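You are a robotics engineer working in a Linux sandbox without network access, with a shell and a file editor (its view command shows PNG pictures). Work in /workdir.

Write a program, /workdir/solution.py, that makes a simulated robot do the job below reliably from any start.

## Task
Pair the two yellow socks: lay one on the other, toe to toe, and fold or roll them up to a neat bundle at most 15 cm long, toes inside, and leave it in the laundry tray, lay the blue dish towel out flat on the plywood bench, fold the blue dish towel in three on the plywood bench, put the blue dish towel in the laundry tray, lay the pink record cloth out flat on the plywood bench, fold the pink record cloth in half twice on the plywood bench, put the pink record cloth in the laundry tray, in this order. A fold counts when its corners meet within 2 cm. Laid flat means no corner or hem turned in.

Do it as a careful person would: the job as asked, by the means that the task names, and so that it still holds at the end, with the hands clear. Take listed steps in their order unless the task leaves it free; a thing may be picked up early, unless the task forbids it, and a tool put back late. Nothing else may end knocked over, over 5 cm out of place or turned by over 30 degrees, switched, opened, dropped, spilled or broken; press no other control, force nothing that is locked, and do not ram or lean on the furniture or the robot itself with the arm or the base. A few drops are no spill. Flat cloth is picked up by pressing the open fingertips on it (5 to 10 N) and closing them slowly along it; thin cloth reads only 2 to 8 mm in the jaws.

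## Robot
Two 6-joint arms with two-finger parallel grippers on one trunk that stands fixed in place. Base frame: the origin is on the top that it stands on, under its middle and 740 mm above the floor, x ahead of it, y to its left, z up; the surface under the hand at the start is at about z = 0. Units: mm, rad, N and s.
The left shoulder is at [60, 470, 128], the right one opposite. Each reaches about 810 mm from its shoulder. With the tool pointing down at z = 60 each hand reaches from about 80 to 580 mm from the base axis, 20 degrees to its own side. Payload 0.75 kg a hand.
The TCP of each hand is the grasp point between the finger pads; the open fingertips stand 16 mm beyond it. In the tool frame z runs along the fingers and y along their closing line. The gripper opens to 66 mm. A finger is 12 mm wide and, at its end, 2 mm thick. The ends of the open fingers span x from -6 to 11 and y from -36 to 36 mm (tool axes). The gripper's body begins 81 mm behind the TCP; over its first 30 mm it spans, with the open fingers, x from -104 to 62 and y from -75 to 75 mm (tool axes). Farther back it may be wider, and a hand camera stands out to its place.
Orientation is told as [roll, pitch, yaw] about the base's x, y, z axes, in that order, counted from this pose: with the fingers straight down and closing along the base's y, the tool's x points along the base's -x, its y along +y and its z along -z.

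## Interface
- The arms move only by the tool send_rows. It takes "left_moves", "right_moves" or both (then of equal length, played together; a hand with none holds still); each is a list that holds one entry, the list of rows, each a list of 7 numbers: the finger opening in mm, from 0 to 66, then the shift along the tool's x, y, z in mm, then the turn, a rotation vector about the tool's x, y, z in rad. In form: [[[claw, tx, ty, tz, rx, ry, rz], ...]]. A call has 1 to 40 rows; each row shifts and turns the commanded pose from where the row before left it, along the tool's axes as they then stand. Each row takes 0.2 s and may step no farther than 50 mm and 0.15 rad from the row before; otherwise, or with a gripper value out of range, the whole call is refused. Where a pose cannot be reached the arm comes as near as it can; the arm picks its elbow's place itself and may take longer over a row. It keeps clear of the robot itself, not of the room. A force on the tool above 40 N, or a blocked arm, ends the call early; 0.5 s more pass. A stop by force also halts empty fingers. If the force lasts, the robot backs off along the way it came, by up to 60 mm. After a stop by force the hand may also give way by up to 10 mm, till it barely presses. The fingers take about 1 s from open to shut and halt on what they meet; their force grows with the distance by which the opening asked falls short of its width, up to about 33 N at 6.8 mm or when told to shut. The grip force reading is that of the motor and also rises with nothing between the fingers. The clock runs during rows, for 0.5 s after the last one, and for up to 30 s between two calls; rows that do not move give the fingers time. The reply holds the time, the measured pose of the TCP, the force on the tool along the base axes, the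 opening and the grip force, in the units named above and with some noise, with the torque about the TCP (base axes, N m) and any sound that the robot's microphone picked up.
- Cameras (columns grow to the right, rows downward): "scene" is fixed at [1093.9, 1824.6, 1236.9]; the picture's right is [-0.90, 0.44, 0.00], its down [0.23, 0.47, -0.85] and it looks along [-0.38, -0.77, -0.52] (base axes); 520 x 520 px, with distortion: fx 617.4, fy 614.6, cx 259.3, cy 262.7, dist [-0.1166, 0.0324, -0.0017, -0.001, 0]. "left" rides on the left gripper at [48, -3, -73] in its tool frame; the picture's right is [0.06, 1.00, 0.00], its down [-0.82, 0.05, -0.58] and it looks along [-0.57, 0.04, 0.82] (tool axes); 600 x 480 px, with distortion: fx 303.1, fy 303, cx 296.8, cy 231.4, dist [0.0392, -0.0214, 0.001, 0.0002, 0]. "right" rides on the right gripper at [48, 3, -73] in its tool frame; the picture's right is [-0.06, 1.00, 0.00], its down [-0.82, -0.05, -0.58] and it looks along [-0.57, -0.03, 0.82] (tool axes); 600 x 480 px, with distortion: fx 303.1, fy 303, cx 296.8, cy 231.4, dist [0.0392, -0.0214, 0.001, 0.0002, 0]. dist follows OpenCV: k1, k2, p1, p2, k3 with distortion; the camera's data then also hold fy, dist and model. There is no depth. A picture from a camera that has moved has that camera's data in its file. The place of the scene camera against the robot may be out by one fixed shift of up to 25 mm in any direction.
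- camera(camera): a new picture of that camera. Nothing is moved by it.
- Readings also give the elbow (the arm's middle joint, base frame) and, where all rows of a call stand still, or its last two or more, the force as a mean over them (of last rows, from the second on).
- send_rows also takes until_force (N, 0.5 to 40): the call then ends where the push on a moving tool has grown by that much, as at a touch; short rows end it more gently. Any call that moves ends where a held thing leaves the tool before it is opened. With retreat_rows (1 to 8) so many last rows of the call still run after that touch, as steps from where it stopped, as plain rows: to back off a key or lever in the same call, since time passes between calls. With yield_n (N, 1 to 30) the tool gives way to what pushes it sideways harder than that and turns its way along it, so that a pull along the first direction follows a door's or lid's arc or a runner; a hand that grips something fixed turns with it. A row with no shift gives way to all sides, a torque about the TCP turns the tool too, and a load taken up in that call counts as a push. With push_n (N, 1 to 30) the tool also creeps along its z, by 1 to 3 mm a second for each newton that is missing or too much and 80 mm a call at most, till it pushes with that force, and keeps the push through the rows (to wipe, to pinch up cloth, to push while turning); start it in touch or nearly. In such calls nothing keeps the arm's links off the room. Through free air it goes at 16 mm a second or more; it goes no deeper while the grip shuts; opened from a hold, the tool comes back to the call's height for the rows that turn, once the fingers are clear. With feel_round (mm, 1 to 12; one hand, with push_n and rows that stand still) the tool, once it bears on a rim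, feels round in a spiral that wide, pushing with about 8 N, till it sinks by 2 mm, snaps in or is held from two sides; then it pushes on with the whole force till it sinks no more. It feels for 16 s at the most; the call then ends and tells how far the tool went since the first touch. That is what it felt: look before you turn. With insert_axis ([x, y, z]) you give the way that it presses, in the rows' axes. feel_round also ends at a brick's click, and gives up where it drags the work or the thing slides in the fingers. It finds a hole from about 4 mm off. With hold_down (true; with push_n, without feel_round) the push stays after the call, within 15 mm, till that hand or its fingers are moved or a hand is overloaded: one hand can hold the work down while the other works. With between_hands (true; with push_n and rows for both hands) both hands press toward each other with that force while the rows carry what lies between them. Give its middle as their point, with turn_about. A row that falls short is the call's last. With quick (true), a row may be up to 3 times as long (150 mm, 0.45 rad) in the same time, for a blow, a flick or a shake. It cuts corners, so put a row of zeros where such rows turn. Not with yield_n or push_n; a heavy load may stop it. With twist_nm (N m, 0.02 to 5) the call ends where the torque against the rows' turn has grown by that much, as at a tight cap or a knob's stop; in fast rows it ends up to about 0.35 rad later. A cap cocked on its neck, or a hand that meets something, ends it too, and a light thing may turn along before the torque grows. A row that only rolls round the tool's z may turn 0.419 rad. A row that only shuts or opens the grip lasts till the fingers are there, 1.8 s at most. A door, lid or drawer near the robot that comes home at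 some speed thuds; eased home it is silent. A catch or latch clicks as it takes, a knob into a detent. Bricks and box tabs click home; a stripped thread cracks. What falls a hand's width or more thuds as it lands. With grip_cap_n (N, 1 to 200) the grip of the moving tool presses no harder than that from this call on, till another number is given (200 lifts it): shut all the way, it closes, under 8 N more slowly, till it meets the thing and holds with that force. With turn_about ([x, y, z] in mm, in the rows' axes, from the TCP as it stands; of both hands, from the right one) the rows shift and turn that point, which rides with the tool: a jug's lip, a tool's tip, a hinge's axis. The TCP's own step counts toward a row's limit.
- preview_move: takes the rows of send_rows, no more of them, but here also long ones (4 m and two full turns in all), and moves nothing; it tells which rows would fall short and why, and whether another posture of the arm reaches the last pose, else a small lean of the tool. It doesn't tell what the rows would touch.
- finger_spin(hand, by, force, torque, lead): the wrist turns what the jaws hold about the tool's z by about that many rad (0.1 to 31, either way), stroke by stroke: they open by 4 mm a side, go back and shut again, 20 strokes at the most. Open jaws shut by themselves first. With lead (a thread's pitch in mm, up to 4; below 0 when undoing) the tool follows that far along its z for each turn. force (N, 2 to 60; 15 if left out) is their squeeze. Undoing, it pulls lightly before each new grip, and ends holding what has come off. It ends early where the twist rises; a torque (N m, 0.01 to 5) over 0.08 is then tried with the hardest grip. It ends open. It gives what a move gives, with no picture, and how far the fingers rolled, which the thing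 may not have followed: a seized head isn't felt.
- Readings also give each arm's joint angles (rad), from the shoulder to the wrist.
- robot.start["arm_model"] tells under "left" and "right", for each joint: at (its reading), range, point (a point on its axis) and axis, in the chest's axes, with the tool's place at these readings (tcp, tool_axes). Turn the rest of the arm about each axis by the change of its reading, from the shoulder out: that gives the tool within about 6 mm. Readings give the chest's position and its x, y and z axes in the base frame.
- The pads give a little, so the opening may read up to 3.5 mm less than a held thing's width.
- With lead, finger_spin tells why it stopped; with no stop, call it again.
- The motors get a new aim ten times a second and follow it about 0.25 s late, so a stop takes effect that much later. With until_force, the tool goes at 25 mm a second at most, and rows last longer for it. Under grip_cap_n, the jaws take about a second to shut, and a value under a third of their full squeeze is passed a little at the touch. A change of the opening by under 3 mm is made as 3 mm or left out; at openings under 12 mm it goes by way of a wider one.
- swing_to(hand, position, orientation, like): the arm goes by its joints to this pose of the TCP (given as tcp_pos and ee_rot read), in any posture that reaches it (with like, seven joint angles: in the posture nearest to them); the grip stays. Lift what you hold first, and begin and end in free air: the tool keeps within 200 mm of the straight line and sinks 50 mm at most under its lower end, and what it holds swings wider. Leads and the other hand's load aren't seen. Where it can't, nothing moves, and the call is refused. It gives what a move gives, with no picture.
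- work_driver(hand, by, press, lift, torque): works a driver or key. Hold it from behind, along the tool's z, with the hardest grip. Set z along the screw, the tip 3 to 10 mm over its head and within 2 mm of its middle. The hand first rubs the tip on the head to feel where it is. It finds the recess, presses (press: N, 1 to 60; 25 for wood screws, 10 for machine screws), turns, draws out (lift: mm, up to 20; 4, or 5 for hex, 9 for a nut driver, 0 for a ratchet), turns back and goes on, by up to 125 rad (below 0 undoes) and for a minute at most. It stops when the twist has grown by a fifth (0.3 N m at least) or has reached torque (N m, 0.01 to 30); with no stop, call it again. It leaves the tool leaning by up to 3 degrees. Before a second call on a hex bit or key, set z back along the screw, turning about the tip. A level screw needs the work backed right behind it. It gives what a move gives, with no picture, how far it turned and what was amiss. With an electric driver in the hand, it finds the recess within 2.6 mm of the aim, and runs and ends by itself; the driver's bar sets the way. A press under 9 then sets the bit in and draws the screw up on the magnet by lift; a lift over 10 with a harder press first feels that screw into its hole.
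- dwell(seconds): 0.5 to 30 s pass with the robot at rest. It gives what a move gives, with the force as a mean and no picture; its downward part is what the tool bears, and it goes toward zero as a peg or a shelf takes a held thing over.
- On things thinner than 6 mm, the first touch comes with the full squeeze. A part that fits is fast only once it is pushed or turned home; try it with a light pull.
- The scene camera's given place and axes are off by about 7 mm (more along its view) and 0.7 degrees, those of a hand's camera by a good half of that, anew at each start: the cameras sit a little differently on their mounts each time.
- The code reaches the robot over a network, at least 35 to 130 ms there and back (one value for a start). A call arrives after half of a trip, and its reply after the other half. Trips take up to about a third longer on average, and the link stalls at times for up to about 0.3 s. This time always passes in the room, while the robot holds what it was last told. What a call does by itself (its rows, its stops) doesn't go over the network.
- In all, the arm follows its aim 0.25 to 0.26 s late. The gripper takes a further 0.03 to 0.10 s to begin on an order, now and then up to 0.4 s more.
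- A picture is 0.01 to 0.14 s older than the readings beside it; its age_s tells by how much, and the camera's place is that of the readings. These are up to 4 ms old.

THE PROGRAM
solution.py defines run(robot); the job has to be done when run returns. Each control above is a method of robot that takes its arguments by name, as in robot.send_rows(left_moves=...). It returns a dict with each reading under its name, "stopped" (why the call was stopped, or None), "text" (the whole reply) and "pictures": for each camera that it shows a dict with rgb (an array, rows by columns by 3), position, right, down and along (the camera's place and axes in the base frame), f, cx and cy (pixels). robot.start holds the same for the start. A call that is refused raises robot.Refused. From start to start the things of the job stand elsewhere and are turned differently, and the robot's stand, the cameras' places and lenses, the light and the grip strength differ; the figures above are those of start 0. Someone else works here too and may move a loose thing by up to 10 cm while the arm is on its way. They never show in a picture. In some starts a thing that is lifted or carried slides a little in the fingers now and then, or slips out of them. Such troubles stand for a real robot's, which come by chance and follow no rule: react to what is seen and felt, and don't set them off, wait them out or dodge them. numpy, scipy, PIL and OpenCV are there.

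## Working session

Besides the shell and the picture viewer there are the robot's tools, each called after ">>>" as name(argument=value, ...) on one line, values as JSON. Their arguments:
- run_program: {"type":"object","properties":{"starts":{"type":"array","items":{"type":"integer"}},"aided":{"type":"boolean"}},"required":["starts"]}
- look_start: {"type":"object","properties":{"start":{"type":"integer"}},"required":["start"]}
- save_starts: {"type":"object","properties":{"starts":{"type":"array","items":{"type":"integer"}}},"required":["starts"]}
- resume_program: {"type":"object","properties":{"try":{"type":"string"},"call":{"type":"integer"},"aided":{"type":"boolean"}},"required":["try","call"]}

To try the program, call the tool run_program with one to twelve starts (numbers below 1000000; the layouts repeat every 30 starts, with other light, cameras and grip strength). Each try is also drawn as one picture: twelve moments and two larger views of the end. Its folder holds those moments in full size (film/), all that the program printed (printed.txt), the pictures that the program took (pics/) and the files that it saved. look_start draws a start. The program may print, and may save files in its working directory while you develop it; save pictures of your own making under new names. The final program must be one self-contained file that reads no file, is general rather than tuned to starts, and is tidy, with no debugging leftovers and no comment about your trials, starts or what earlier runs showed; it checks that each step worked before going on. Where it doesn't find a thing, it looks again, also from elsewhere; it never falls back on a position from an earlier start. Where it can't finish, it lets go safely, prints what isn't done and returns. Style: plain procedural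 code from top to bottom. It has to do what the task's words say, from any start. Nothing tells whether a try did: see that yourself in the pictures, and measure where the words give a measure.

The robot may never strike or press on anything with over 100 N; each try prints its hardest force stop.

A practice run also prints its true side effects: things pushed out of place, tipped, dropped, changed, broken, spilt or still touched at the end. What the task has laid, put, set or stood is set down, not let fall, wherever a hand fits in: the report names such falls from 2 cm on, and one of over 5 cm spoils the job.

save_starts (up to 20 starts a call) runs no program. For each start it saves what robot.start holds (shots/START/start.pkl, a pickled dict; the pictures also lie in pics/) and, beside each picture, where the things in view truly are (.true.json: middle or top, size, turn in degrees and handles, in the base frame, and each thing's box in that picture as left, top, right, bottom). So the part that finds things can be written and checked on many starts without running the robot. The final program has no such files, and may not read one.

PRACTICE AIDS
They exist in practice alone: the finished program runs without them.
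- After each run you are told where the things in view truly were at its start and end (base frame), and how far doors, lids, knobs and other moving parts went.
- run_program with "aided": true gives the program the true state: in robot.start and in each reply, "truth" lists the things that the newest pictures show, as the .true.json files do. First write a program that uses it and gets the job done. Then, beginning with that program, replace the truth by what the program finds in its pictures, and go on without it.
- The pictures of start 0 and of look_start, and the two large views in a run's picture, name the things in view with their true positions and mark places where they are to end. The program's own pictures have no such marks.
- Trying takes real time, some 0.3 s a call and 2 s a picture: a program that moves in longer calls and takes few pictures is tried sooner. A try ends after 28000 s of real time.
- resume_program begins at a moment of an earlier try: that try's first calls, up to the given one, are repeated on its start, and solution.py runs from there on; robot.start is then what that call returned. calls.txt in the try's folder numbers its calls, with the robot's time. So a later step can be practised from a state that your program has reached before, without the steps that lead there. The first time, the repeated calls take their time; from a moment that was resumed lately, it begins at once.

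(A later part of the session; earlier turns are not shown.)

```bash
cd /workdir/dev; cat c_hand.py
```

```text
# ---------------------------------------------------------------- going places and looking

SURVEY = [(0.15, -0.15, 1.45, 0, 1.85, 0.15), (0.2, -0.5, 2.0, 0, 1.2, -0.3), (0.7, 0.1, 1.5, 0, 1.55, 0.6),
          (0.5, 0.1, 0.9, 0, 2.1, -0.8), (0.85, 0.15, 0.65, 0, 2.05, 0), (0.6, 0.35, 0.9, 0, 1.9, 0.9),
          (0.6, 0.12, 0.92, 0.7, 1.87, 0.98)]
FAST, REACH = 480, 715


def other(hand):
    return HANDS[1 - HANDS.index(hand)]


def posture(hand, q):
    """The pose for joint angles of the right arm, mirrored for the left."""
    return pose_of(hand, *forward(hand, q * mirror(hand)))


def rest(hand):
    return pose((270, SIDE[hand] * 440), 260, -SIDE[hand] * 0.3)


def travel(goals, opening=OPEN):
    """Takes empty hands up and over to their poses, another hand out of the way; returns whether they got there."""
    goals = dict(goals)
    for hand in HANDS:
        if hand not in goals and norm(S['aim'][hand][:2] - goals[other(hand)][:2]) < 420:
            goals[hand] = rest(hand)
    for attempt in range(4):
        up = {h: raised(S['aim'][h], 110) for h in goals if S['aim'][h][2] < 100 and norm((S['aim'][h] - goals[h])[:2]) > 60}
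        legs = [{**up, 'speed': 350}] if up else []
        if attempt > 1:
            legs.append({h: rest(h) for h in HANDS})
        if move(*legs, {**goals, 'grip': dict.fromkeys(goals, opening), 'speed': FAST}, {'rows': 1}):
            return True
    log('RES travel failed', goals)  #DEV
    return False


def look(goals):
    travel(goals)
    pics = [snap(h) for h in goals]
    keep('look', pics)  #DEV
    return pics


def survey():
    """Pictures of the whole bench, from poses that differ enough to calibrate on."""
    pics = []
    for q in SURVEY:
        travel({h: posture(h, q) for h in HANDS})
        pics += [snap(h) for h in HANDS]
    return pics


def overview(y=0.0):
    """Pictures of a strip of the bench, 40 cm wide and from front to back."""
    return look({h: pose((370, y + SIDE[h] * 215), 340, -SIDE[h] * np.pi / 2, (0.08, -SIDE[h] * 0.17)) for h in HANDS})


def look_at(xy):
    """A picture of a place from above, by the nearer hand."""
    hand = min(HANDS, key=lambda h: distance(h, xy))
    out = bearing(hand, xy)
    xy = S['shoulder'][hand][:2] + np.clip(distance(hand, xy), 260, 800) * heading(out)
    for lean in np.arange(0, 1.3, 0.05):
        goal = pose(xy - (35 + 320 * np.sin(lean)) * heading(out), 320 * np.cos(lean), out, lean * heading(out))
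        goal[0] = max(goal[0], 170)
        if motor_angles(hand, goal) is not None:
            break
    return look({hand: goal})


def find(colour, pics, height=2.0, most=1):
    """The largest patches of a colour; takes more pictures till they are found and seen all round."""
    for attempt in range(6):
        found = patches(pics, colour, height)[:most]
        if not found or found[0]['area'] < 6000:
            pics = survey()
            continue
        hidden = [(s['line'][~s['seen']], s['centre']) for s in found if (~s['seen']).sum() > 8]
        if not hidden or attempt > 3:
            keep('find', pics)  #DEV
            return found
        points, centre = hidden[0]
        first = points[np.random.default_rng(attempt).integers(len(points))]
        place = points[np.linalg.norm(points - first, axis=1) < 120].mean(0)
        pics = pics + look_at(place + 40 * unit(place - centre))
    raise GiveUp('nothing %s is to be seen' % colour)


def tray_pictures():
    """Pictures of both halves of the tray."""
    centre = in_tray(-50, 0)
    if centre[1] < 250:
        return overview(centre[1])
    return [look({'left': pose(centre + vec(0, 55 * way), 360, way * np.pi / 2, (0.12, 0))})[0] for way in (1, -1)]


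def find_tray(pics):
    for attempt in range(3):
        tray = fit_tray(pics)
        if tray:
            S['tray'] = tray
            return
        pics = survey()
    raise GiveUp('the laundry tray is not to be seen')


def move_tray(centre, out):
    """Takes the tray by its left wall and slides it till it is seen at a place, with its axis along `out`."""
    def wall(centre, out):
        return pose(centre + (TRAY_SIZE[1] / 2 - 2) * across(out), TRAY_RIM - 17 + S['floor']['left'], angle_of(out))
    for attempt in range(5):
        if norm(S['tray']['centre'] - centre) < 25 and S['tray']['out'] @ out > 0.98:
            return
        grip, goal = wall(S['tray']['centre'], S['tray']['out']), wall(centre, out)
        if travel({'left': raised(grip, 70)}, 40) and move({'left': grip, 'speed': 80}, {'rows': 1}):
            grip[2] = goal[2] = 2 * grip[2] - where('left')[2]
            move({'left': grip, 'grip': {'left': 0}, 'rows': 5}, {'rows': 2})
            log('RES wall', state('left'), where('left') - grip)  #DEV
            if holds('left'):
                move({'left': goal, 'speed': 120}, {'rows': 2})
                S['tray'] = dict(S['tray'], centre=S['tray']['centre'] + (where('left') - grip)[:2])
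        let_go(['left'], 30)
        find_tray(tray_pictures())
    raise GiveUp('the laundry tray does not go where it should')


# ---------------------------------------------------------------- where and how to stand on a cloth

# A grip is the place where one fingertip stands on the cloth, and the way from the cloth's edge to that place.
DEPTH, INSET, PIN, RIM_GAP = 35.0, 16.0, 26.0, 24.0


def stance(hand, xy, yaw, lean=(0, 0), facing=0.0):
    """A pose on the bench, in reach, with the closing line level and as nearly square to `yaw` as can be.

    Of the two ways round it takes the one nearer to `facing`, and of `lean` the part that keeps the line level.
    """
    out = bearing(hand, xy)
    xy = S['shoulder'][hand][:2] + np.clip(distance(hand, xy), 150, REACH) * heading(out)
    spare = (18 + 18 * max(np.sin(out - yaw), 0)) * heading(out)
    for share in np.linspace(1, 0, 11):
        ahead = out + share * wrap(2 * (yaw - out)) / 2
        way, behind = heading(ahead), out + wrap(ahead + np.pi - out)
        turn = behind if np.cos(ahead - facing) < 0 and abs(behind - out) < 2.6 else ahead
        found = within_reach(hand, pose(xy + spare, 0, turn, way * (way @ lean)), way, 1 - 0.25 * share - way @ lean)
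        if found is not None:
            break
    else:
        found = pose(xy + spare, 0, out)
    return raised(shifted(found, -spare), TRAY_FLOOR * (beyond_rim(xy, S['tray']) < 0))


def lean_for(gap):
    """How far two hands lean toward each other, so that their bodies stay clear at this distance."""
    return float(np.clip(0.18 + (215 - gap) / 190, 0.18, 0.7))


def stances(grips, turns=None):
    """The poses for grips, such that the hands can go on to turn by so much."""
    poses = {}
    for hand, (at, inward) in grips.items():
        span = grips.get(other(hand), grips[hand])[0] - at
        facing = (bearing(hand, at) - SIDE[hand] - turns[hand]) / 2 if turns else S['aim'][hand][3]
        poses[hand] = stance(hand, at, angle_of(inward) + np.pi / 2, lean_for(norm(span)) * unit(span), facing)
    return poses


def wrist_gap(grips, turn):
    """How far the two wrists stay apart while they look at these grips."""
    left, right = (backed(p, 300) for p in stances(grips, dict.fromkeys(HANDS, turn)).values())
    return norm((left - right)[:2])


def clears_rim(grip, opening=OPEN):
    gaps = beyond_rim(grip[0] - np.outer([0, opening], grip[1]), S['tray'])
    return gaps.min() > RIM_GAP or gaps.max() < -RIM_GAP


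def off_rim(grip, opening=OPEN):
    """The grip, moved deeper into the cloth where a finger would meet the tray's rim; None if that is no help."""
    deeper = [(grip[0] + more * grip[1], grip[1]) for more in range(0, 50, 4)]
    return next((g for g in deeper if clears_rim(g, opening)), None)


def effort(hand, grip):
    """How awkward a grip is for a hand: nought in easy reach, infinite out of reach."""
    at, inward = grip
    if distance(hand, at) > REACH or not clears_rim(grip, 56):
        return np.inf
    p = stance(hand, at, angle_of(inward) + np.pi / 2)
    cramped = max(0, 220 - distance(hand, at)) / 30 + max(0, 150 - at[0]) / 15
    return norm(p[4:]) + 5 * abs(heading(p[3]) @ inward) + cramped


def handier(grip):
    return min(HANDS, key=lambda h: (effort(h, grip) + distance(h, grip[0]) / 1000, distance(h, grip[0])))


def moved_to(hand, xy, z, turn=0.0):
    """A hand's present pose, moved to a place and turned as far as its wrist allows."""
    out = bearing(hand, xy)
    return pose(xy, z, out + np.clip(S['aim'][hand][3] + turn - out, -2.7, 2.7))


# ---------------------------------------------------------------- pinching and stroking

# A try at a pinch: how much the closing line is tilted, how much farther in it is set, and how hard it is pressed.
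TRIES = [(0.0, 0, 7), (0.04, 6, 10), (-0.035, 10, 10)]


def holds(hand):
    return S['grip'][hand] == 0 and S['last'][hand + '_opening'] > 0.4


def press(targets, above, force=7):
    """Sets the fingertips down on their places with a light force; returns False if they met something higher."""
    move({**{h: raised(p, above + S['floor'][h]) for h, p in targets.items()}, 'speed': 300})
    aims = {h: shifted(p, (p - where(h))[:2] - 3 * heading(bearing(h, p))) for h, p in targets.items()}
    depth = {h: S['floor'][h] + targets[h][2] - 2.5 - force / 2 for h in targets}
    for attempt in range(6):
        move({**{h: raised(aims[h], depth[h]) for h in targets}, 'speed': 100}, {'rows': 1})
        light = [h for h in targets if S['last'][h + '_contact_force'][2] < force]
        if not light:
            break
        for h in light:
            depth[h] -= 4
    heights = {h: where(h)[2] - p[2] for h, p in targets.items()}
    if max(heights.values()) > 27:
        log('RES high', heights)  #DEV
        return False
    S['floor'].update({h: float(np.clip(z, -10, 8)) for h, z in heights.items()})
    return True


def levelled(hand, p):
    """A pose, tilted along its closing line by what the hand has been found to need for both fingertips to touch."""
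    return tilted(p, S['roll'][hand] * across(heading(p[3])))


def jaw(pin, way, opening, pile):
    """The pose with one fingertip on a pile of this height at `pin`, and the other on the bench behind it."""
    opening = max(opening, 1.7 * pile, 11 * (pile > 0))
    tilt = np.arcsin(pile / (opening + 1e-9))
    return raised(tilted(shifted(pin, -opening / 2 * np.cos(tilt) * way), tilt * way), pin[2] + pile / 2)


def sweep_up(pins, ways, opening, top, pile, force):
    """Sets one finger of each hand on its pin and sweeps the cloth up against it with the other, along `ways`."""
    starts = {h: jaw(p, ways[h], opening, pile) for h, p in pins.items()}
    above = {h: raised(p, top + 60) for h, p in starts.items()}
    if not (move({**above, 'grip': dict.fromkeys(pins, opening), 'speed': FAST}) and press(starts, top + 16, force)):
        return False
    info = {h: f"err={(where(h) - starts[h])[:2].round(0)} z={where(h)[2]:.0f} F={S['last'][h + '_contact_force'][2]}" for h in pins}  #DEV
    legs = [{**{h: S['aim'][h] - starts[h] + jaw(p, ways[h], width, pile) for h, p in pins.items()},
             'grip': dict.fromkeys(pins, width)} for width in np.linspace(opening, 0, 7 + int(pile / 3))[1:]]
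    lifted = {h: raised(jaw(shifted(p, 15 * ways[h]), ways[h], 0, pile), p[2] + S['floor'][h] + pile + 30) for h, p in pins.items()}
    lift = {**lifted, 'speed': 70}, {'rows': 1}
    if not move(*legs, {'rows': 2}, *lift):
        move({'grip': dict.fromkeys(pins, 0)}, *lift)
    log('RES pinch', opening, force, pile, {h: info[h] + f" -> {state(h)} lean={pins[h][4:]} roll={S['roll'][h]:.3f}" for h in pins})  #DEV
    return True


def pinch(shape, targets, inward, opening, top, pile, tries):
    """Pinches a thing at the targets; a hand that comes up empty makes the next of the tries."""
    closing = {h: across(heading(p[3])) for h, p in targets.items()}
    sense = {h: np.sign(closing[h] @ inward[h]) for h in targets}
    empty = list(targets)
    for tilt, inset, force in tries:
        trials = {}
        for hand in empty:
            p, along = levelled(hand, targets[hand]), heading(targets[hand][3])
            p = shifted(p, inset * along * np.sign(along @ (shape['centre'] - p[:2])))
            trials[hand] = tilted(p, tilt * sense[hand] * closing[hand])
        if not sweep_up(trials, {h: sense[h] * closing[h] for h in empty}, opening, top, pile, force):
            break
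        for hand in filter(holds, empty):
            S['roll'][hand] = float(np.clip(S['roll'][hand] + 0.5 * tilt * sense[hand] * (top == 0), -0.05, 0.05))
        empty = [h for h in targets if not holds(h)]
        if not empty:
            return True
    return False


def sight(shape, poses, grips):
    """By hand, how far a close look along the fingers shows a thing's outline from where it was; None if it has moved."""
    pics = look({h: backed(p, 150) for h, p in poses.items()})
    drifts = {pic['hand']: drift(shape, pic, grips[pic['hand']][0]) for pic in pics}
    S['doubted'] = not S['doubted'] and any(d is None for d in drifts.values())
    if S['doubted']: log('RES doubted')  #DEV
    return None if S['doubted'] else {h: vec(0, 0) if d is None else d for h, d in drifts.items()}


def take(shape, grips, turns, opening=52, top=0, pile=0.0, tries=TRIES):
    """Looks closely once more and pinches a thing; returns what the look showed if every hand has it, else None.

    `top` is how high it may stand, `pile` how thick its layers are when pressed.
    """
    targets = stances(grips, turns)
    drifts = sight(shape, {h: raised(p, top) for h, p in targets.items()}, grips)
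    if drifts:
        targets = {h: shifted(p, drifts[h]) for h, p in targets.items()}
        if pinch(shape, targets, {h: grips[h][1] for h in grips}, opening, top, pile, tries):
            return drifts
        put_down(grips)
    return None


def tilted(p, by):
    return p + np.r_[0, 0, 0, 0, by]


def stroke(grips, top=0):
    """Pins cloth with one finger and opens the other outward over it, which lays a curled hem or corner down."""
    grips = {h: off_rim(grip) for h, grip in grips.items() if off_rim(grip) and distance(h, grip[0]) < REACH}
    starts = {h: tilted(levelled(h, p), -0.03 * grips[h][1]) for h, p in stances(grips).items()}
    if grips and travel({h: raised(p, top + 60) for h, p in starts.items()}, 4) and press(starts, top + 22):
        ends = {h: raised(shifted(S['aim'][h], -31 * grips[h][1]), S['aim'][h][2] + 1) for h in grips}
        move({**ends, 'grip': dict.fromkeys(grips, OPEN), 'rows': 7}, {'rows': 1},
             {**{h: raised(p, top + 60) for h, p in ends.items()}, 'speed': 150})


def slide(at, turn, goal):
    """Presses the right hand's open fingertips on a folded cloth, turns it by so much and draws it to a place."""
    start = levelled('right', pose(at, 0, -turn / 2))
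    if travel({'right': raised(start, 80)}, 58) and press({'right': start}, 28, 5):
        aim = S['aim']['right']
        stations = [at, goal] if abs(turn) > 0.8 else [goal]
        move(*[{'right': levelled('right', pose(xy + aim[:2] - at, aim[2], turn / 2)), 'speed': 130} for xy in stations], {'rows': 1}, push_n=6)
    move({'right': raised(S['aim']['right'], 80), 'speed': 150})
    realign('right')


def pull_apart(grips, by):
    """Presses a cloth down at two grips and draws them so much farther apart."""
    def gap():
        return norm((where('left') - where('right'))[:2])
    starts = stances(grips)
    if travel({h: raised(p, 70) for h, p in starts.items()}, 12) and press(starts, 22):
        goal = gap() + by
        for attempt in range(3):
            if goal - gap() > 2:
                move({**{h: shifted(S['aim'][h], (gap() - goal) / 2 * grips[h][1]) for h in HANDS}, 'speed': 25}, {'rows': 1})
        log('RES pulled', round(by), round(gap() - goal))  #DEV
    move({**{h: raised(S['aim'][h], 70) for h in HANDS}, 'speed': 150})


# ---------------------------------------------------------------- carrying and letting go

def carry(*legs):
    """Moves with cloth in the hands; returns False as soon as a hand has lost it or cannot go on."""
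    hands = [h for h in HANDS if any(h in leg for leg in legs)]
    for attempt in range(4):
        if not all(holds(h) for h in hands):
            break
        if move(*legs):
            return all(holds(h) for h in hands)
        gaps = [sum(norm(leg[h][:3] - S['aim'][h][:3]) for h in hands if h in leg) or np.inf for leg in legs]
        legs = legs[int(np.argmin(gaps)):]
    log('RES lost', {h: state(h) for h in hands})  #DEV
    return False


def let_go(hands, opening, brush=None):
    """Opens the fingers and draws them off upward, aslant as far as they are tilted along their closing line.

    With a way to `brush` they first pass low over what they held, so that a hem cannot fall back on the cloth.
    """
    low, above = {}, {}
    for hand in hands:
        p, closing = S['aim'][hand], across(heading(S['aim'][hand][3]))
        aslant = closing * (closing @ p[4:])
        if brush is not None:
            low[hand] = p = tilted(raised(shifted(p, 48 * brush), p[2] + 13), -aslant)
        above[hand] = raised(shifted(p, -55 * aslant * (brush is None)), p[2] + 60)
    for attempt in range(3):
        if move({'grip': dict.fromkeys(hands, opening)}, *[{**low, 'speed': 100}] * bool(low), {**above, 'speed': 200}):
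            break


def put_down(hands):
    """Lowers whatever the hands still hold where they are, and lets go."""
    low = {h: raised(S['aim'][h], min(S['aim'][h][2], 45)) for h in hands if holds(h)}
    if low:
        move({**low, 'speed': 150})
    let_go(hands, 50)


def set_down(legs, places, opening, brush=None):
    """Carries cloth along the legs and the last bit down to its places, making up for the sag of the arms, and lets go."""
    if carry(*legs):
        sag = {h: np.r_[(where(h) - S['aim'][h])[:3], 0, 0, 0] for h in places}
        if carry({**{h: raised(p, p[2] + S['floor'][h]) - sag[h] for h, p in places.items()}, 'speed': 100}):
            log('RES down', {h: (where(h) - p)[:3].round(0) for h, p in places.items()})  #DEV
            if D.get('peek'): peek('down', places); note('laid down', 'pink')  #DEV
            let_go(places, opening, brush)
            return True
    put_down(places)
    return False


def hoist(goals):
    """The legs that take held cloth to the poses, rising first; two hands keep their distance while they turn."""
    legs = []
    for share, rise in ((0.1, 0.45), (0.35, 0.85), (0.68, 1), (1, 1)):
        leg = {h: S['aim'][h] + vec(share, share, rise, share, share, share) * (p - S['aim'][h]) for h, p in goals.items()}
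        if len(leg) == 2:
            before, span, after = ((poses['left'] - poses['right'])[:2] for poses in (S['aim'], leg, goals))
            short = (1 - share) * norm(before) + share * norm(after) - norm(span)
            leg = {h: shifted(p, SIDE[h] * short / 2 * unit(span)) for h, p in leg.items()}
        legs.append({**leg, 'speed': 330})
    return legs


def hand_gap():
    return norm((S['aim']['left'] - S['aim']['right'])[:2])


def stretch(most):
    """Draws the hands apart till the cloth between them is taut; returns the distance at which it just is."""
    def apart(by):
        return {h: shifted(S['aim'][h], vec(0, SIDE[h] * by / 2)) for h in HANDS}
    gap = hand_gap()
    # The first bit takes up the friction of the joints, which would pass for the pull of the cloth.
    move({**apart(14), 'speed': 40})
    f0 = [S['last'][h + '_contact_force'][1] for h in HANDS]  #DEV
    move(apart(max(most - gap, 20)), until_force=5)
    log('RES stretch', round(gap), round(hand_gap()), f0, [S['last'][h + '_contact_force'][1] for h in HANDS], [state(h) for h in HANDS], str(S['last']['stopped'])[:30])  #DEV
    return max(gap, hand_gap() - 20)


def spread(places, run, hang, opening=26, brush=None, glide=0.0):
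    """Lets held cloth hang, then lays it out by sinking along `run` to the places, and lets go.

    With a `glide` it first sinks only a little over that distance, so that the hem is swept back as it lands.
    """
    def stage(left, z):
        return {h: raised(shifted(p, -left * unit(run)), p[2] + z) for h, p in places.items()}
    far = norm(run)
    landing = [stage(far + glide - 8, hang + 8), stage(0.85 * far, 0.75 * hang)] if glide else [stage(0.76 * far, 0.93 * hang)]
    legs = [{'rows': 2}, *landing, stage(0.43 * far, (0.5 if glide else 0.6) * hang), stage(35, min(48, 0.35 * hang)), stage(10, 18)]
    return set_down(hoist(stage(far + glide, hang + 35)) + legs, places, opening, brush)


def leaning_back(hand, p, way):
    """A pose with the fingers pointing back against `way` as far as can be, so that a hem let go falls forward."""
    trials = (tilted(p, -lean * way) for lean in np.arange(0.6, 0, -0.05))
    return next((t for t in trials if motor_angles(hand, raised(t, 40)) is not None and motor_angles(hand, t) is not None), p)


def flip(places, opening=26):
    """Folds the held edge over to the places, along a path on which the cloth hangs without pulling."""
    starts = S['aim']
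    half = np.mean([norm((places[h] - starts[h])[:2]) for h in places]) / 2
    legs = [{**{h: raised(starts[h] + share * (p - starts[h]), p[2] + 18 + rise * half) for h, p in places.items()}, 'speed': 170}
            for share, rise in ((0.12, 0.25), (0.36, 0.64), (0.5, 0.7), (0.66, 0.58), (0.95, 0.05))]
    return set_down(legs, places, opening)


# ---------------------------------------------------------------- taking hold of a heap or a pile

def tip_grip(shape, tip):
    body = GRID[shape['mask']]
    inward = unit(body[np.linalg.norm(body - tip, axis=1) < 55].mean(0) - tip)
    return tip + (DEPTH + 3) * inward, inward


def middle_grips(shape):
    """Grips round about the middle of a patch."""
    room = ndimage.distance_transform_edt(shape['mask'])
    middle = GRID[np.unravel_index((room - np.linalg.norm(GRID - shape['centre'], axis=-1) / 20).argmax(), room.shape)]
    return [(middle + 25 * heading(a), heading(a)) for a in np.arange(8) * np.pi / 4]


def best_tip(shape, hands, shun=()):
    """The hand and the grip for the tip that juts out most, and lies far from the places to shun."""
    far = np.linalg.norm(shape['line'] - shape['centre'], axis=1)
    corners, options = corners_of(shape), [(-8, grip) for grip in middle_grips(shape)]
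    for i in np.nonzero(far == ndimage.maximum_filter1d(far, 31, mode='wrap'))[0]:
        grip = tip_grip(shape, shape['line'][i])
        flaw = min([c['flaw'] for c in corners if norm(c['at'] - shape['line'][i]) < 15] + [8])
        options.append((far[i] / 30 - flaw / 4 + min([norm(grip[0] - p) for p in shun], default=0) / 60, off_rim(grip) or grip))
    others = ndimage.binary_dilation(shape['all'] & ~shape['mask'], iterations=7)
    options = [(effort(hand, grip) + 4 * rank - gain + 5 * others[cell_of(grip[0] - 58 * grip[1])], hand, grip)
               for gain, grip in options for rank, hand in enumerate(hands)]
    cost, hand, grip = min(options, key=lambda option: option[0])
    if cost == np.inf:
        raise GiveUp('the %s thing lies out of reach' % shape['colour'])
    return hand, grip


def trail(shape, hand, grip, goal, run, hang):
    """Lifts a thing by one grip and draws it out over the bench, the held tip first."""
    way = unit(run)
    turn = wrap(angle_of(-way) - angle_of(grip[1]))
    log('RES trail', hand, grip, goal)  #DEV
    if not (take(shape, {hand: grip}, {hand: turn}, 58, top=30) and spread({hand: moved_to(hand, goal, 8, turn)}, run, hang, 30)):
        return False
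    behind = goal - 15 * way, -way
    stroke({hand if effort(hand, behind) < 1 else handier(behind): behind}, 10)
    return True


def end_grip(shape, way, depth):
    """A grip in the middle of the end from which `way` leads into a folded thing, and the length behind it."""
    inward, body = axis_of(shape, way), GRID[shape['mask']]
    along = body @ inward
    middle = body[along < along.min() + 2 * depth].mean(0)
    along = along[np.abs(cross(body - middle, inward)) < 12]
    return (middle + (along.min() + depth - middle @ inward) * inward, inward), np.ptp(along) - depth


def put_in_tray(shape, out, side, pile, depth):
    """Takes a folded thing by its left end and lays it in the tray; returns it anew."""
    find_tray(tray_pictures())
    way, thick = S['tray']['side'], pile > 10
    for attempt in range(4):
        grip, behind = end_grip(shape, vec(0, -1), depth)
        turn = wrap(angle_of(-way) - angle_of(grip[1]))
        if take(shape, {'left': grip}, {'left': turn}, min(depth + 20, OPEN), 45 if thick else 20, pile):
            break
        shape = find(shape['colour'], look_at(shape['centre']), shape['height'])[0]
    else:
        return shape
    peek('scooped', ['left']); note('scooped', shape['colour'].replace('yellow', 'sock'))  #DEV
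    goal = in_tray(out, side) + (behind - depth) / 2 * way
    place = leaning_back('left', moved_to('left', goal, TRAY_FLOOR + 12 + pile / 2, turn), way)
    if thick:
        spread({'left': place}, 110 * way, behind + 20, 60)
    else:
        # A cloth is drawn over the rim, since its layers would part if it hung.
        rim = in_tray(out, -TRAY_SIZE[1] / 2)
        path = (rim - 60 * way, 85), (rim + 35 * way, 85), (goal - 15 * way, 36)
        set_down([{'left': pose(xy, z, place[3], place[4:]), 'speed': 150} for xy, z in path], {'left': place}, 44)
    peek('released', ['left'])  #DEV
    pics = tray_pictures()
    find_tray(pics)
    return find(shape['colour'], pics, shape['height'] + TRAY_FLOOR)[0]


def lies_in_tray(shape):
    return beyond_rim(shape['line'], S['tray']).max() < 6
```

```bash
cd /workdir/dev; cat e_cloth.py
```

```text
# ---------------------------------------------------------------- laying a cloth out flat

TOWEL = dict(name='blue dish towel', colour='blue', width=277.0, length=402.0, lane=10.0)
RECORD_CLOTH = dict(name='pink record cloth', colour='pink', width=259.0, length=259.0, lane=20.0)
TRAILS = {'right': (vec(190, 140), vec(0.6, -0.8)), 'left': (vec(450, 200), vec(-0.55, -0.83))}
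PARKING = vec(295, -435)
NEARLY_FLAT, RIDGE = 0.85, 44.0


def share_of(cloth, shape):
    return shape['area'] / (cloth['width'] * cloth['length'])


def hem_grips(shape, box):
    """Grips on the hem at which a box begins, as near to its two corners as the cloth lies under the finger."""
    grips = []
    for j in (0, 1):
        along, inward = unit(box[0, 1 - j] - box[0, j]), unit(box[1, j] - box[0, j])
        places = [box[0, j] + inset * along + DEPTH * inward for inset in INSET + np.arange(0, 61, 5)]
        grips.append((next((at for at in places if shape['mask'][cell_of(at - 10 * along)]), places[-1]), inward))
    return grips


def corner_grips(shape, corner, inward):
    """Three ways to pinch a corner, each with its cost: square to the hem that is to be held, along its own axis, or along the hem."""
    along = across(inward) * np.sign(across(inward) @ corner['inward'])
    ways, costs = (inward, corner['inward'], along), (0.0, 0.6 * abs(corner['inward'] @ inward) + 0.1, 1.2)
    if shape['doubled'] and corner['angle'] > 1.15:
        # With both fingers standing on the cloth, the pinch takes only the upper of two layers.
        grips = [(corner['at'] + 27 * corner['inward'] + RIDGE * way, way) for way in ways]
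    else:
        grips = [(corner['at'] + 23 * corner['inward'] + (26 - 10 * corner['inward'] @ way) * way, way) for way in ways]
        grips[1] = tip_grip(shape, corner['at'])
    return zip(costs, grips)


def holds_on(cloth, shape):
    """The ways to hold a cloth in two places, each with its cost: best are two sound corners of a short hem."""
    width, length, line = cloth['width'], cloth['length'], shape['line']
    options = []
    if share_of(cloth, shape) > NEARLY_FLAT:
        for way in (vec(1, 0), vec(0, 1), vec(0, -1), vec(-1, 0)):
            box = box_of(shape, way)
            dents, hem, long = sum(min(dent(shape, at), 30) for at in box[0]), *sides_of(box)[1][[0]], sides_of(box)[1].mean() > width + 50
            options.append((dents / 6 - 6 + 7 * long + min(max((length if long else width) - hem - 8, 0) / 8, 5), hem_grips(shape, box)))
        return options
    for a, b in permutations([c for c in corners_of(shape) if c['angle'] < 2.15], 2):
        arc = np.roll(line, -a['index'], 0)[:(b['index'] - a['index']) % len(line)]
        span, along = norm(b['at'] - a['at']), unit(b['at'] - a['at'])
        if len(arc) > len(line) / 2 or span < 175:
            continue
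        bulge = cross(arc - a['at'], along)
        lines = (0, width), (1, length), (2.5, np.hypot(width, length))
        cost = min([cost + abs(full - span) / 60 for cost, full in lines if span < full + 14], default=9)
        cost += min(bulge.max(), 120) / 40 + max(-bulge.min() - 20, 0) / 10 + sum(max(c['angle'] - 1.75, 0) / 0.2 for c in (a, b))
        for (more_a, grip_a), (more_b, grip_b) in product(*(corner_grips(shape, c, across(along)) for c in (a, b))):
            options.append((cost + more_a + more_b, [grip_a, grip_b]))
    return options


def best_hold(cloth, shape, anew, shun):
    """The most promising two-handed hold, with the turn that brings the hands abreast; None if none is any good.

    If it is to be done `anew`, a hold that turns the cloth is preferred, since the last one did no good.
    """
    best, least = None, 7.0
    for cost, pair in sorted(holds_on(cloth, shape), key=lambda option: option[0]):
        for left, right in (pair, pair[::-1]):
            span = left[0] - right[0]
            turn = wrap(np.pi / 2 - angle_of(span))
            room = norm(span) - 45 * sum(abs(inward @ unit(span)) for at, inward in pair)
            if cost < least and abs(turn) < 1.85 and room > 140 + 70 * np.clip(abs(turn) - 0.5, 0, 1):
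                again = all(any(norm(at - p) < 60 for p in shun) for at, inward in pair)
                total = cost + 0.4 * abs(turn) + anew * (abs(turn) < 0.6) + 2.5 * again + effort('left', left) + effort('right', right)
                if total < least and wrist_gap({'left': left, 'right': right}, turn) > 235:
                    best, least = ({'left': left, 'right': right}, turn), total
    log('RES hold', round(least, 1), best)  #DEV
    return best


def lay(cloth, shape, grips, turn):
    """Lifts a cloth with both hands, pulls it taut and lays it out, held hem first; returns where it was let go.

    A hem is laid down on its other face: so the crease of the pinch curls it up and does not tuck it under.
    """
    def abreast(x, z):
        # A cloth that is held by its long side goes to the right, where both hands will reach its short hem.
        y = min(cloth['lane'] if gap < width + 10 else -100, tray_edge() - 60 - gap / 2)
        return {h: pose((x, y + SIDE[h] * gap / 2), z, yaws[h], (0, -SIDE[h] * lean_for(gap))) for h in HANDS}

    if not take(shape, grips, dict.fromkeys(grips, turn), RIDGE + 2 if shape['doubled'] else 52):
        return [at for at, inward in grips.values()]
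    width, length, gap = cloth['width'], cloth['length'], hand_gap()
    yaws = {h: np.clip(S['aim'][h][3] + turn + SIDE[h], -2.1, 2.1) - SIDE[h] for h in HANDS}
    inward = {h: turned(grips[h][1], turn) for h in HANDS}
    slack = min((full - 2 * INSET - gap for full in (width, length)), key=abs)
    if abs(slack) < 25:
        gap += max(slack, 0) / 2
    elif carry(*hoist(abreast(270, 300))):
        gap = stretch(np.hypot(width, length) - 60)
    hang = (length if gap < width + 10 else width) - DEPTH
    way = vec(-1 if (inward['left'] + inward['right'])[0] < -0.5 and gap < length else 1, 0)
    run = min(hang + (35 if abs(gap + 2 * INSET - width) < 20 else 110), 390 if way[0] > 0 else 370)
    places = {h: leaning_back(h, p, way) for h, p in abreast(150 + run if way[0] > 0 else 220, 7).items()}
    log('RES lay', 'away' if way[0] > 0 else 'toward', round(gap), run, [p[4:] for p in places.values()])  #DEV
    if not spread(places, run * way, hang, brush=way):
        return []
    if D.get('lay'): snap('left'); note('released', cloth['colour']); peek('released')  #DEV
    inward = {h: vec(-way[0] * abs(v[0]), v[1]) for h, v in inward.items()}
    stroke({h: (p[:2] + PIN * inward[h], inward[h]) for h, p in places.items()})
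    return [p[:2] for p in places.values()]


def flaws_of(cloth, shape, slack):
    """Where a cloth that lies nearly flat falls short of its full outline: by how much, and a grip to stroke from."""
    box = box_of(shape, vec(1, 0))
    sizes = np.array(sides_of(box))
    full = vec(cloth['length'], cloth['width'])[::1 if sizes[0].mean() > sizes[1].mean() else -1]
    axes = unit((box[1] - box[0]).sum(0)), unit((box[:, 1] - box[:, 0]).sum(0))
    flaws = []
    for u, v in np.ndindex(5, 5):
        inward = vec((u == 0) - (u == 4), (v == 0) - (v == 4))
        if inward.any():
            along, beside = vec(4 - u, u) / 4, vec(4 - v, v) / 4
            at, way = beside @ (along @ box.swapaxes(0, 1)), unit(inward @ axes)
            short = (np.abs(inward) * (np.maximum(full - 8, sizes.max(1) - 4) - [beside @ sizes[0], along @ sizes[1]])).max()
            flaws.append((max(dent(shape, at) + 1, short), at + max(52, 2 * dent(shape, at) + 18) * way, way))
    worst = []
    for size, at, way in sorted(flaws, key=lambda flaw: -flaw[0]):
        if size > 11 + slack and all(norm(at - grip[0]) > 100 for _, grip in worst):
            worst.append((size, (at, way)))
    log('RES flat?', sizes.round(0).tolist(), round(max(f[0] for f in flaws), 1), [g[1][0].round(0).tolist() for g in worst])  #DEV
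    return worst


def flatten(cloth, shape, shun):
    """Lifts, lays and strokes a cloth again and again, till it lies flat with its length away from the robot.

    Returns it, and the way from the hem that was held last to the other one.
    """
    widest, in_vain, slack, stroked, hold = 0.0, 0, 0.0, False, None
    for attempt in attempts(40):
        share = share_of(cloth, shape)
        note(f"flatten {attempt} share {share:.2f}", cloth['colour'])  #DEV
        if share > NEARLY_FLAT:
            box, flaws = box_of(shape, vec(1, 0)), flaws_of(cloth, shape, slack)
            handy = (sides_of(box)[0].mean() > cloth['length'] - 50 and unit(box[1, 0] - box[0, 0])[0] > 0.92
                     and abs(shape['centre'][1] - cloth['lane']) < 70 and 125 < box[..., 0].min() and box[..., 0].max() < 630)
            if handy and not flaws:
                return shape, vec(-1 if shun and shun[0][0] > shape['centre'][0] else 1, 0)
            if handy and flaws[0][0] < 45 and not stroked:
                for size, grip in flaws[:4]:
                    stroke({handier(grip): grip})
                shape, stroked = find(cloth['colour'], overview(shape['centre'][1]))[0], True
                slack += 1 if slack else 3
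                continue
        in_vain, widest = (0 if share > min(widest + 0.04, NEARLY_FLAT) else in_vain + 1), max(widest, share)
        shape['doubled'] = share < 0.6 and (hold is not None or shape['area'] > 0.88 * size_of(shape).prod())
        log('RES doubled', shape['doubled'])  #DEV
        hold = best_hold(cloth, shape, 3 * in_vain * (share < NEARLY_FLAT), shun) if in_vain < 3 and share > 0.38 else None
        if hold:
            shun = lay(cloth, shape, *hold)
        else:
            hand, grip = best_tip(shape, ('right', 'left'), shun)
            start, way = TRAILS[hand]
            hang = np.hypot(cloth['width'], cloth['length']) - DEPTH - 20
            run = way * min(hang + 110, 540 if hand == 'right' else 420)
            shun, widest = [start + run if trail(shape, hand, grip, start + run, run, hang) else grip[0]], 0.0
        shape, stroked = find(cloth['colour'], overview(cloth['lane'] - 30 if hold else -110))[0], False
    raise GiveUp('the %s does not lie flat' % cloth['name'])


# ---------------------------------------------------------------- folding a cloth and putting it away

FOLD_X, TRAY_AT_HAND = 380.0, vec(325, 35)

# The least and the most that a folded cloth may measure, in width and length, when its corners meet.
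IN_THREE, IN_HALF, IN_FOUR = ((128, 268), (146, 291)), ((124, 254), (143, 284)), ((123, 126), (141, 143))


def square_up(shape):
    """Draws a flat cloth that lies askew out along its shorter diagonal, or its corners could not meet."""
    for attempt in range(2):
        box = box_of(shape, vec(1, 0))
        diagonals = [(box[end, 1], box[1 - end, 0]) for end in (0, 1)]
        spans = [np.ptp(shape['line'] @ unit(left - right)) for left, right in diagonals]
        note(f"skew {spans[0] - spans[1]:.0f}", shape['colour'])  #DEV
        if np.ptp(spans) < 9:
            break
        ends = diagonals[np.argmin(spans)]
        inward = unit(ends[1] - ends[0])
        pull_apart({h: (at + 42 * SIDE[h] * inward, SIDE[h] * inward) for h, at in zip(HANDS, ends)}, 0.48 * np.ptp(spans) + 3)
        shape = find(shape['colour'], overview(shape['centre'][1]))[0]
    else: note('skew end', shape['colour'])  #DEV
    return shape


def grips_across(box, share, beyond):
    """By hand, grips near both sides of a box, so far beyond the line that cuts it at a share of its length."""
    line, inward = (1 - share) * box[0] + share * box[1], unit((box[1] - box[0]).sum(0))
    line = line[np.argsort(-line[:, 1])] + beyond * inward
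    return {h: (at + 20 * unit(line.mean(0) - at), inward) for h, at in zip(HANDS, line)}


def take_crease(shape, box, share):
    """Pinches a ridge up along the line at this share of a cloth's length; returns whether both hands have it."""
    grips = grips_across(box, share, RIDGE / 2)
    here = take(boxed(shape, box), grips, dict.fromkeys(grips, 0.0), RIDGE, tries=[(tilt, inset, 11) for tilt, inset, force in TRIES])
    note(f"fold {box.reshape(4, 2).round(0).tolist()} here {here}", shape['colour'])  #DEV
    return bool(here)


def fold_in_three(shape, way):
    """Takes a cloth a third along `way` and lays that crease on the far hem, the first third trailing on top."""
    box = box_of(shape, way)
    ends = grips_across(box, 1.0, 4 - RIDGE / 2)
    there = sight(boxed(shape, box), stances(ends, dict.fromkeys(ends, 0.0)), ends)
    if there and take_crease(shape, box, 1 / 3):
        places = {h: pose(at + there[h], 10, S['aim'][h][3], S['aim'][h][4:]) for h, (at, inward) in ends.items()}
        if flip({h: leaning_back(h, p, ends[h][1]) for h, p in places.items()}):
            snap('left'); note('laid', shape['colour'])  #DEV
            stroke({h: (p[:2] - PIN * ends[h][1], -ends[h][1]) for h, p in places.items()})
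    return find(shape['colour'], overview(shape['centre'][1]), 6.0)[0]


def fold_in_half(shape, way):
    """Lifts a cloth by its middle line till both halves hang, and lays them down along `way`, the crease leading."""
    box, goal = box_of(shape, way), vec(FOLD_X, -30) + 58 * way
    if take_crease(shape, box, 0.5):
        gap, turn = hand_gap(), wrap(angle_of(way) - angle_of((box[1] - box[0]).sum(0)))
        places = {h: pose(goal + vec(0, SIDE[h] * gap / 2), 8, p[3] + turn, p[4:]) for h, p in S['aim'].items()}
        if spread({h: leaning_back(h, p, way) for h, p in places.items()}, 150 * way, 115, 30, glide=105):
            snap('left'); note('laid', shape['colour'])  #DEV
            stroke({h: (p[:2] - PIN * way, -way) for h, p in places.items()})
    return find(shape['colour'], overview(shape['centre'][1]), 6.0)[0]


def look_at_edge():
    """Pictures of the right edge of the bench; notes where that is."""
    pics = look_at(vec(FOLD_X, -430))
    S['edge'] = right_edge(pics, FOLD_X)
    return pics


def corner_toward(shape, way):
    """The corner of a folded cloth that lies farthest along `way`, and the direction that halves it."""
    box = box_of(shape, vec(1, 0))
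    i, j = np.unravel_index((box @ way).argmax(), (2, 2))
    return box[i, j], unit(unit(box[1 - i, j] - box[i, j]) + unit(box[i, 1 - j] - box[i, j]))


def overhang(shape, locate, way, goal):
    """Slides a folded cloth till its end or corner toward `way` juts out so far over the right edge of the bench.

    `locate` tells where that is, and which way leads into the cloth. Returns the cloth anew and a grip on the part that juts out.
    """
    for attempt in range(7):
        end, inward = locate(shape, way)
        juts, turn = S['edge'] - end[1], wrap(np.pi / 2 - angle_of(inward))
        note(f"overhang {juts:.0f} {inward}", shape['colour'])  #DEV
        if abs(juts - goal) < 3.6 + attempt and abs(turn) < 0.12 + 0.02 * attempt:
            return shape, (end + (juts - 2) * inward, inward)
        slide(end + 92 * inward, turn, vec(FOLD_X, S['edge'] - goal + 92 + np.clip(0.5 * (juts - goal), -5, 6)))
        shape, way = find(shape['colour'], look_at_edge(), shape['height'])[0], vec(0, -1)
    raise GiveUp('the cloth does not slide to the edge of the bench')


def take_overhang(tips, inward):
    """Reaches in from beside the bench, one finger under the jutting end, and grips all its layers flat."""
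    def lag():
        return np.r_[(where('right') - S['aim']['right'])[:3], 0, 0, 0]
    grip = pose(tips, 3, angle_of(inward) - np.pi / 2, 1.35 * inward)
    beside = raised(shifted(grip, -35 * inward), -3)
    travel({'right': raised(beside, 110)}, 56)
    for attempt in range(3):
        if (move({'right': beside, 'speed': 200}, {'right': shifted(beside, 10 * inward), 'speed': 50}, {'rows': 1})
                and move({'right': raised(shifted(grip, 5 * inward), 1) - lag(), 'speed': 80}, {'rows': 1})):
            move({'right': grip - lag(), 'grip': {'right': 0}, 'rows': 5}, {'rows': 4})
            peek('shut', ['right']); log('RES gripped', where('right') - grip, state('right'))  #DEV
        on_bench = S['last']['right_opening'] > 22
        if holds('right') and not on_bench:
            return True
        move({'grip': {'right': 56}, 'rows': 4}, {'right': beside, 'speed': 80})
        if not on_bench:
            break
        grip = shifted(grip, -7 * inward)
    move({'right': raised(beside, 110)})
    return False


def lay_flap(shape, far, inward, length):
    """Turns the held end of a strip over onto its far end, which it sights on the way, since the strip may slide."""
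    def stage(xy, z, lean):
        return pose(xy, z, angle_of(inward) - np.pi / 2, lean * inward)
    start = where('right')[:2]
    way = (2 * (far - start) @ inward - length) * inward
    legs = [{'right': stage(start + share * way, 5 + rise * norm(way), lean), 'speed': 120}
            for share, rise, lean in ((0.04, 0.12, 1.0), (0.2, 0.31, 0.6), (0.45, 0.4, 0.1), (0.68, 0.33, -0.35))]
    if not carry(*legs, {'rows': 1}):
        return put_down(['right'])
    slid = drift(dict(shape, window=25), snap('right'), far)
    note(f"over {slid} depth {length - (far - start) @ inward:.0f}", shape['colour'])  #DEV
    goal = start + way + (0 if slid is None else slid @ inward) * inward
    set_down([{'right': stage(goal - 10 * inward, 34, -0.7), 'speed': 120}], {'right': stage(goal, 15, -0.7)}, 24, inward)


def fold_over(shape, way):
    """Folds a strip's right end onto its left end at the edge of the bench; its crease lies toward `way`."""
    def right_end(strip, outward):
        # That end may droop, so it is measured off from the other one.
        box = box_of(strip, -outward)
        inward = unit((box[1] - box[0]).sum(0))
        return box[1].mean(0) - length * inward, inward

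    length = sides_of(box_of(shape, vec(0, 1)))[0].mean()
    look_at_edge()
    for attempt in range(3):
        shape, (tips, inward) = overhang(shape, right_end, vec(0, -1), 24)
        box, tips = box_of(shape, inward), tips - 11 * way
        far = tips + (box[1].mean(0) - tips) @ inward * inward
        note(f"fold {box.reshape(4, 2).round(0).tolist()} here {S['edge']} {length:.0f}", shape['colour'])  #DEV
        if take_overhang(tips, inward):
            lay_flap(boxed(shape, box), far, inward, length)
        shape = find(shape['colour'], look_at_edge(), 7.0)[0]
        if size_of(shape)[1] < 240 or size_of(shape)[0] > 150:
            break
    return shape


def lift_into_tray(shape, way):
    """Takes a square pack by its loose corners, which lie toward `way`, and lays it in the tray; returns it anew.

    Only the right hand gets a finger under the pack, at the edge of the bench, so the tray is brought within its reach.
    """
    find_tray(tray_pictures())
    home = S.setdefault('home', S['tray'])
    try:
        move_tray(TRAY_AT_HAND, vec(1, 0))
        for way in (way, vec(0, -1), vec(0, -1)):
            shape, grip = overhang(find(shape['colour'], look_at_edge(), 7.0)[0], corner_toward, way, 33)
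            if take_overhang(*grip):
                diagonal = unit(S['tray']['out'] + S['tray']['side'])
                place = pose(in_tray(40, -114), TRAY_FLOOR + 14, angle_of(diagonal) - np.pi / 2, 0.7 * diagonal)
                peek('lifted', ['right']); note('scooped', 'pink')  #DEV
                spread({'right': place}, -180 * diagonal, 165, 24)
                snap('right'); note('landed', 'pink')  #DEV
                break
    finally:
        move_tray(home['centre'], home['out'])
    return find(shape['colour'], tray_pictures(), 11.0)[0]


def is_folded(shape, limits, ways, gap):
    """Whether a folded cloth has the square outline of its size, and its corners toward the `ways` meet within the gap."""
    size, slack = size_of(shape), max(gap - 20, 0) / 2
    judge(f"size {size} fill {shape['area'] / size.prod():.2f}", shape)  #DEV
    if not ((limits[0] < size + slack).all() and (size - slack < limits[1]).all() and shape['area'] > 0.9 * size.prod()):
        return False
    for way in ways:
        at, inward = corner_toward(shape, way)
        hand = min(HANDS, key=lambda h: distance(h, at))
        out = bearing(hand, at)
        pic = look({hand: pose(at - 25 * inward, 55 + shape['height'], out + wrap(angle_of(inward) - out))})[0]
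        note(f"gap {corner_gap(pic, shape, at, inward):.0f} {way}", shape['colour']); log('RES gapat', *at, *inward, shape['height'])  #DEV
        if corner_gap(pic, shape, at, inward) > gap:
            return False
    return True


def fold_towel(shape, way, gap):
    """Folds the towel in three and puts it in the tray; returns it anew, and whether all went well."""
    corners = [vec(x, y) for x in (-1, 1) for y in (1, -1)]
    shape = fold_in_three(shape, -way)
    if not is_folded(shape, IN_THREE, corners, gap + 4):
        return shape, False
    shape = put_in_tray(shape, -80, 13, 3.5, 42)
    return shape, lies_in_tray(shape) and is_folded(shape, IN_THREE, corners, gap + 4)


def fold_record_cloth(shape, way, gap):
    """Folds the record cloth in half twice and puts it in the tray; returns it anew, and whether all went well."""
    left = vec(0, 1)
    shape = fold_in_half(shape, way)
    if not is_folded(shape, IN_HALF, (left - way, -left - way), gap):
        return shape, False
    shape = fold_over(shape, way)
    if not is_folded(shape, IN_FOUR, [left - way], gap):
        return shape, False
    shape = lift_into_tray(shape, left - way)
    return shape, lies_in_tray(shape) and is_folded(shape, IN_FOUR, [vec(-1, -1)], gap + 1)


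def fold_away(cloth, fold, pics):
    """Lays a cloth out flat, folds it and puts it in the tray; begins anew where a step comes out badly."""
    shape, shun = find(cloth['colour'], pics, 8.0)[0], []
    for attempt in attempts(12):
        shape, way = flatten(cloth, shape, shun)
        shape, done = fold(square_up(shape), way, 19 + attempt)
        if done:
            return
        shun = [at + 50 * inward for at, inward in (corner_toward(shape, way + vec(0, y)) for y in (1, -1))]
    raise GiveUp('the %s does not stay folded' % cloth['name'])


def park(cloth, pics):
    """Moves a heap to the far right, out of the way of the other things."""
    for attempt in range(4):
        shape = find(cloth['colour'], pics, 12.0)[0]
        if shape['line'][:, 1].max() < -285:
            break
        grip = min(middle_grips(shape), key=lambda g: effort('right', g) + abs(g[1][0]))
        if take(shape, {'right': grip}, {'right': 0.0}, 60, top=50):
            place = moved_to('right', PARKING, 30)
            set_down(hoist({'right': raised(place, 230)}) + [{'right': raised(place, 50)}], {'right': place}, 60)
        pics = look_at(PARKING) + look_at(shape['centre'])
```

```bash
cd /workdir/dev; cat g_run.py; cat x16.py; cat build.py; cat ed.py
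```

```text
# ---------------------------------------------------------------- the job

def run(robot):
    to_do = ['the socks, paired, in the tray', 'the dish towel, folded, in the tray', 'the record cloth, folded, in the tray']
    begin(robot)
    try:
        pics = survey()
        calibrate(pics)
        learn_bench(pics)
        find_tray(pics)
        heap = find(TOWEL['colour'], pics, 12.0)[0]['centre']
        park(RECORD_CLOTH, pics)
        pair_socks(overview(60))
        to_do.pop(0)
        fold_away(TOWEL, fold_towel, look_at(heap))
        to_do.pop(0)
        fold_away(RECORD_CLOTH, fold_record_cloth, look_at(PARKING))
    except (GiveUp, robot.Refused) as reason:
        print('Stopped: %s. Not done: %s.' % (reason, '; '.join(to_do)))
        put_down(HANDS)
    move({h: raised(S['aim'][h], 260) for h in HANDS}, {h: rest(h) for h in HANDS})
def main(robot):
    s, pics = setup(robot); D['cap'] = 600; log('RES', s)
    clear_socks()
    if s in (1, 5, 13, 17):
        heap = xy(truth('blue')['centre']); park(RECORD_CLOTH, look_at(xy(truth('pink')['centre'])))
        fold_away(TOWEL, fold_towel, look_at(heap)); log('RES done b', S['last']['time_s'])
        return
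    dump('right', xy(truth('blue')['centre']), vec(300, 30)); overview(); dump('left', xy(truth('blue')['centre']), in_tray(-95, 30))
    fold_away(RECORD_CLOTH, fold_record_cloth, look_at(xy(truth('pink')['centre']))); log('RES done p', S['last']['time_s'])
import sys,pickle,numpy as np,glob,os,json,base64,re,cv2
parts=[a for a in sys.argv[1:] if '=' not in a]
if len(parts)==1: parts='a_arm b_cam d_see c_hand e_cloth f_sock z_dev x_common'.split()+parts
opt=dict(a.split('=',1) for a in sys.argv[1:] if '=' in a)
src=''.join(open(f'/workdir/dev/{p}.py').read() for p in parts)
src+='\nREF='+open('/workdir/dev/ref.json').read()+'\n'
if 'state' in opt:
    st={}
    for key in opt['state'].split(','):
        run,v=key.split(':'); f=sorted(glob.glob(f'/workdir/runs/{run}/v*.pkl'))[int(v)-1 if int(v)>0 else int(v)]
        d=pickle.load(open(f,'rb')); n=d['n']+d.get('n0',0)
        t=[float(l.split()[1]) for l in open(f'/workdir/runs/{run}/calls.txt') if l.split()[0]==str(n)]
        st[key]=(base64.b64encode(pickle.dumps((d['S'],d['truth'],n,[]))),np.r_[d['S']['sent']['left'][0],d['S']['sent']['right'][0]].round().tolist(),t[0]); print(key,'resume at call',n,t)
    src+='STATE='+repr(st)+'\n'
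if 'tune' in opt: src+='TUNE.update('+opt['tune']+')\n'
open('/workdir/solution.py','w').write(src)
def sub(f,a,b,n=1):
    s=open(f).read(); assert s.count(a)>=1,(f,a); open(f,'w').write(s.replace(a,b) if n==0 else s.replace(a,b,n))
def cut(f,a,b,new):
    s=open(f).read(); i=s.index(a); j=s.index(b,i); open(f,'w').write(s[:i]+new+s[j:])
a_,b_,c,d,e,f,g='a_arm.py','b_cam.py','c_hand.py','d_see.py','e_cloth.py','f_sock.py','g_run.py'
```

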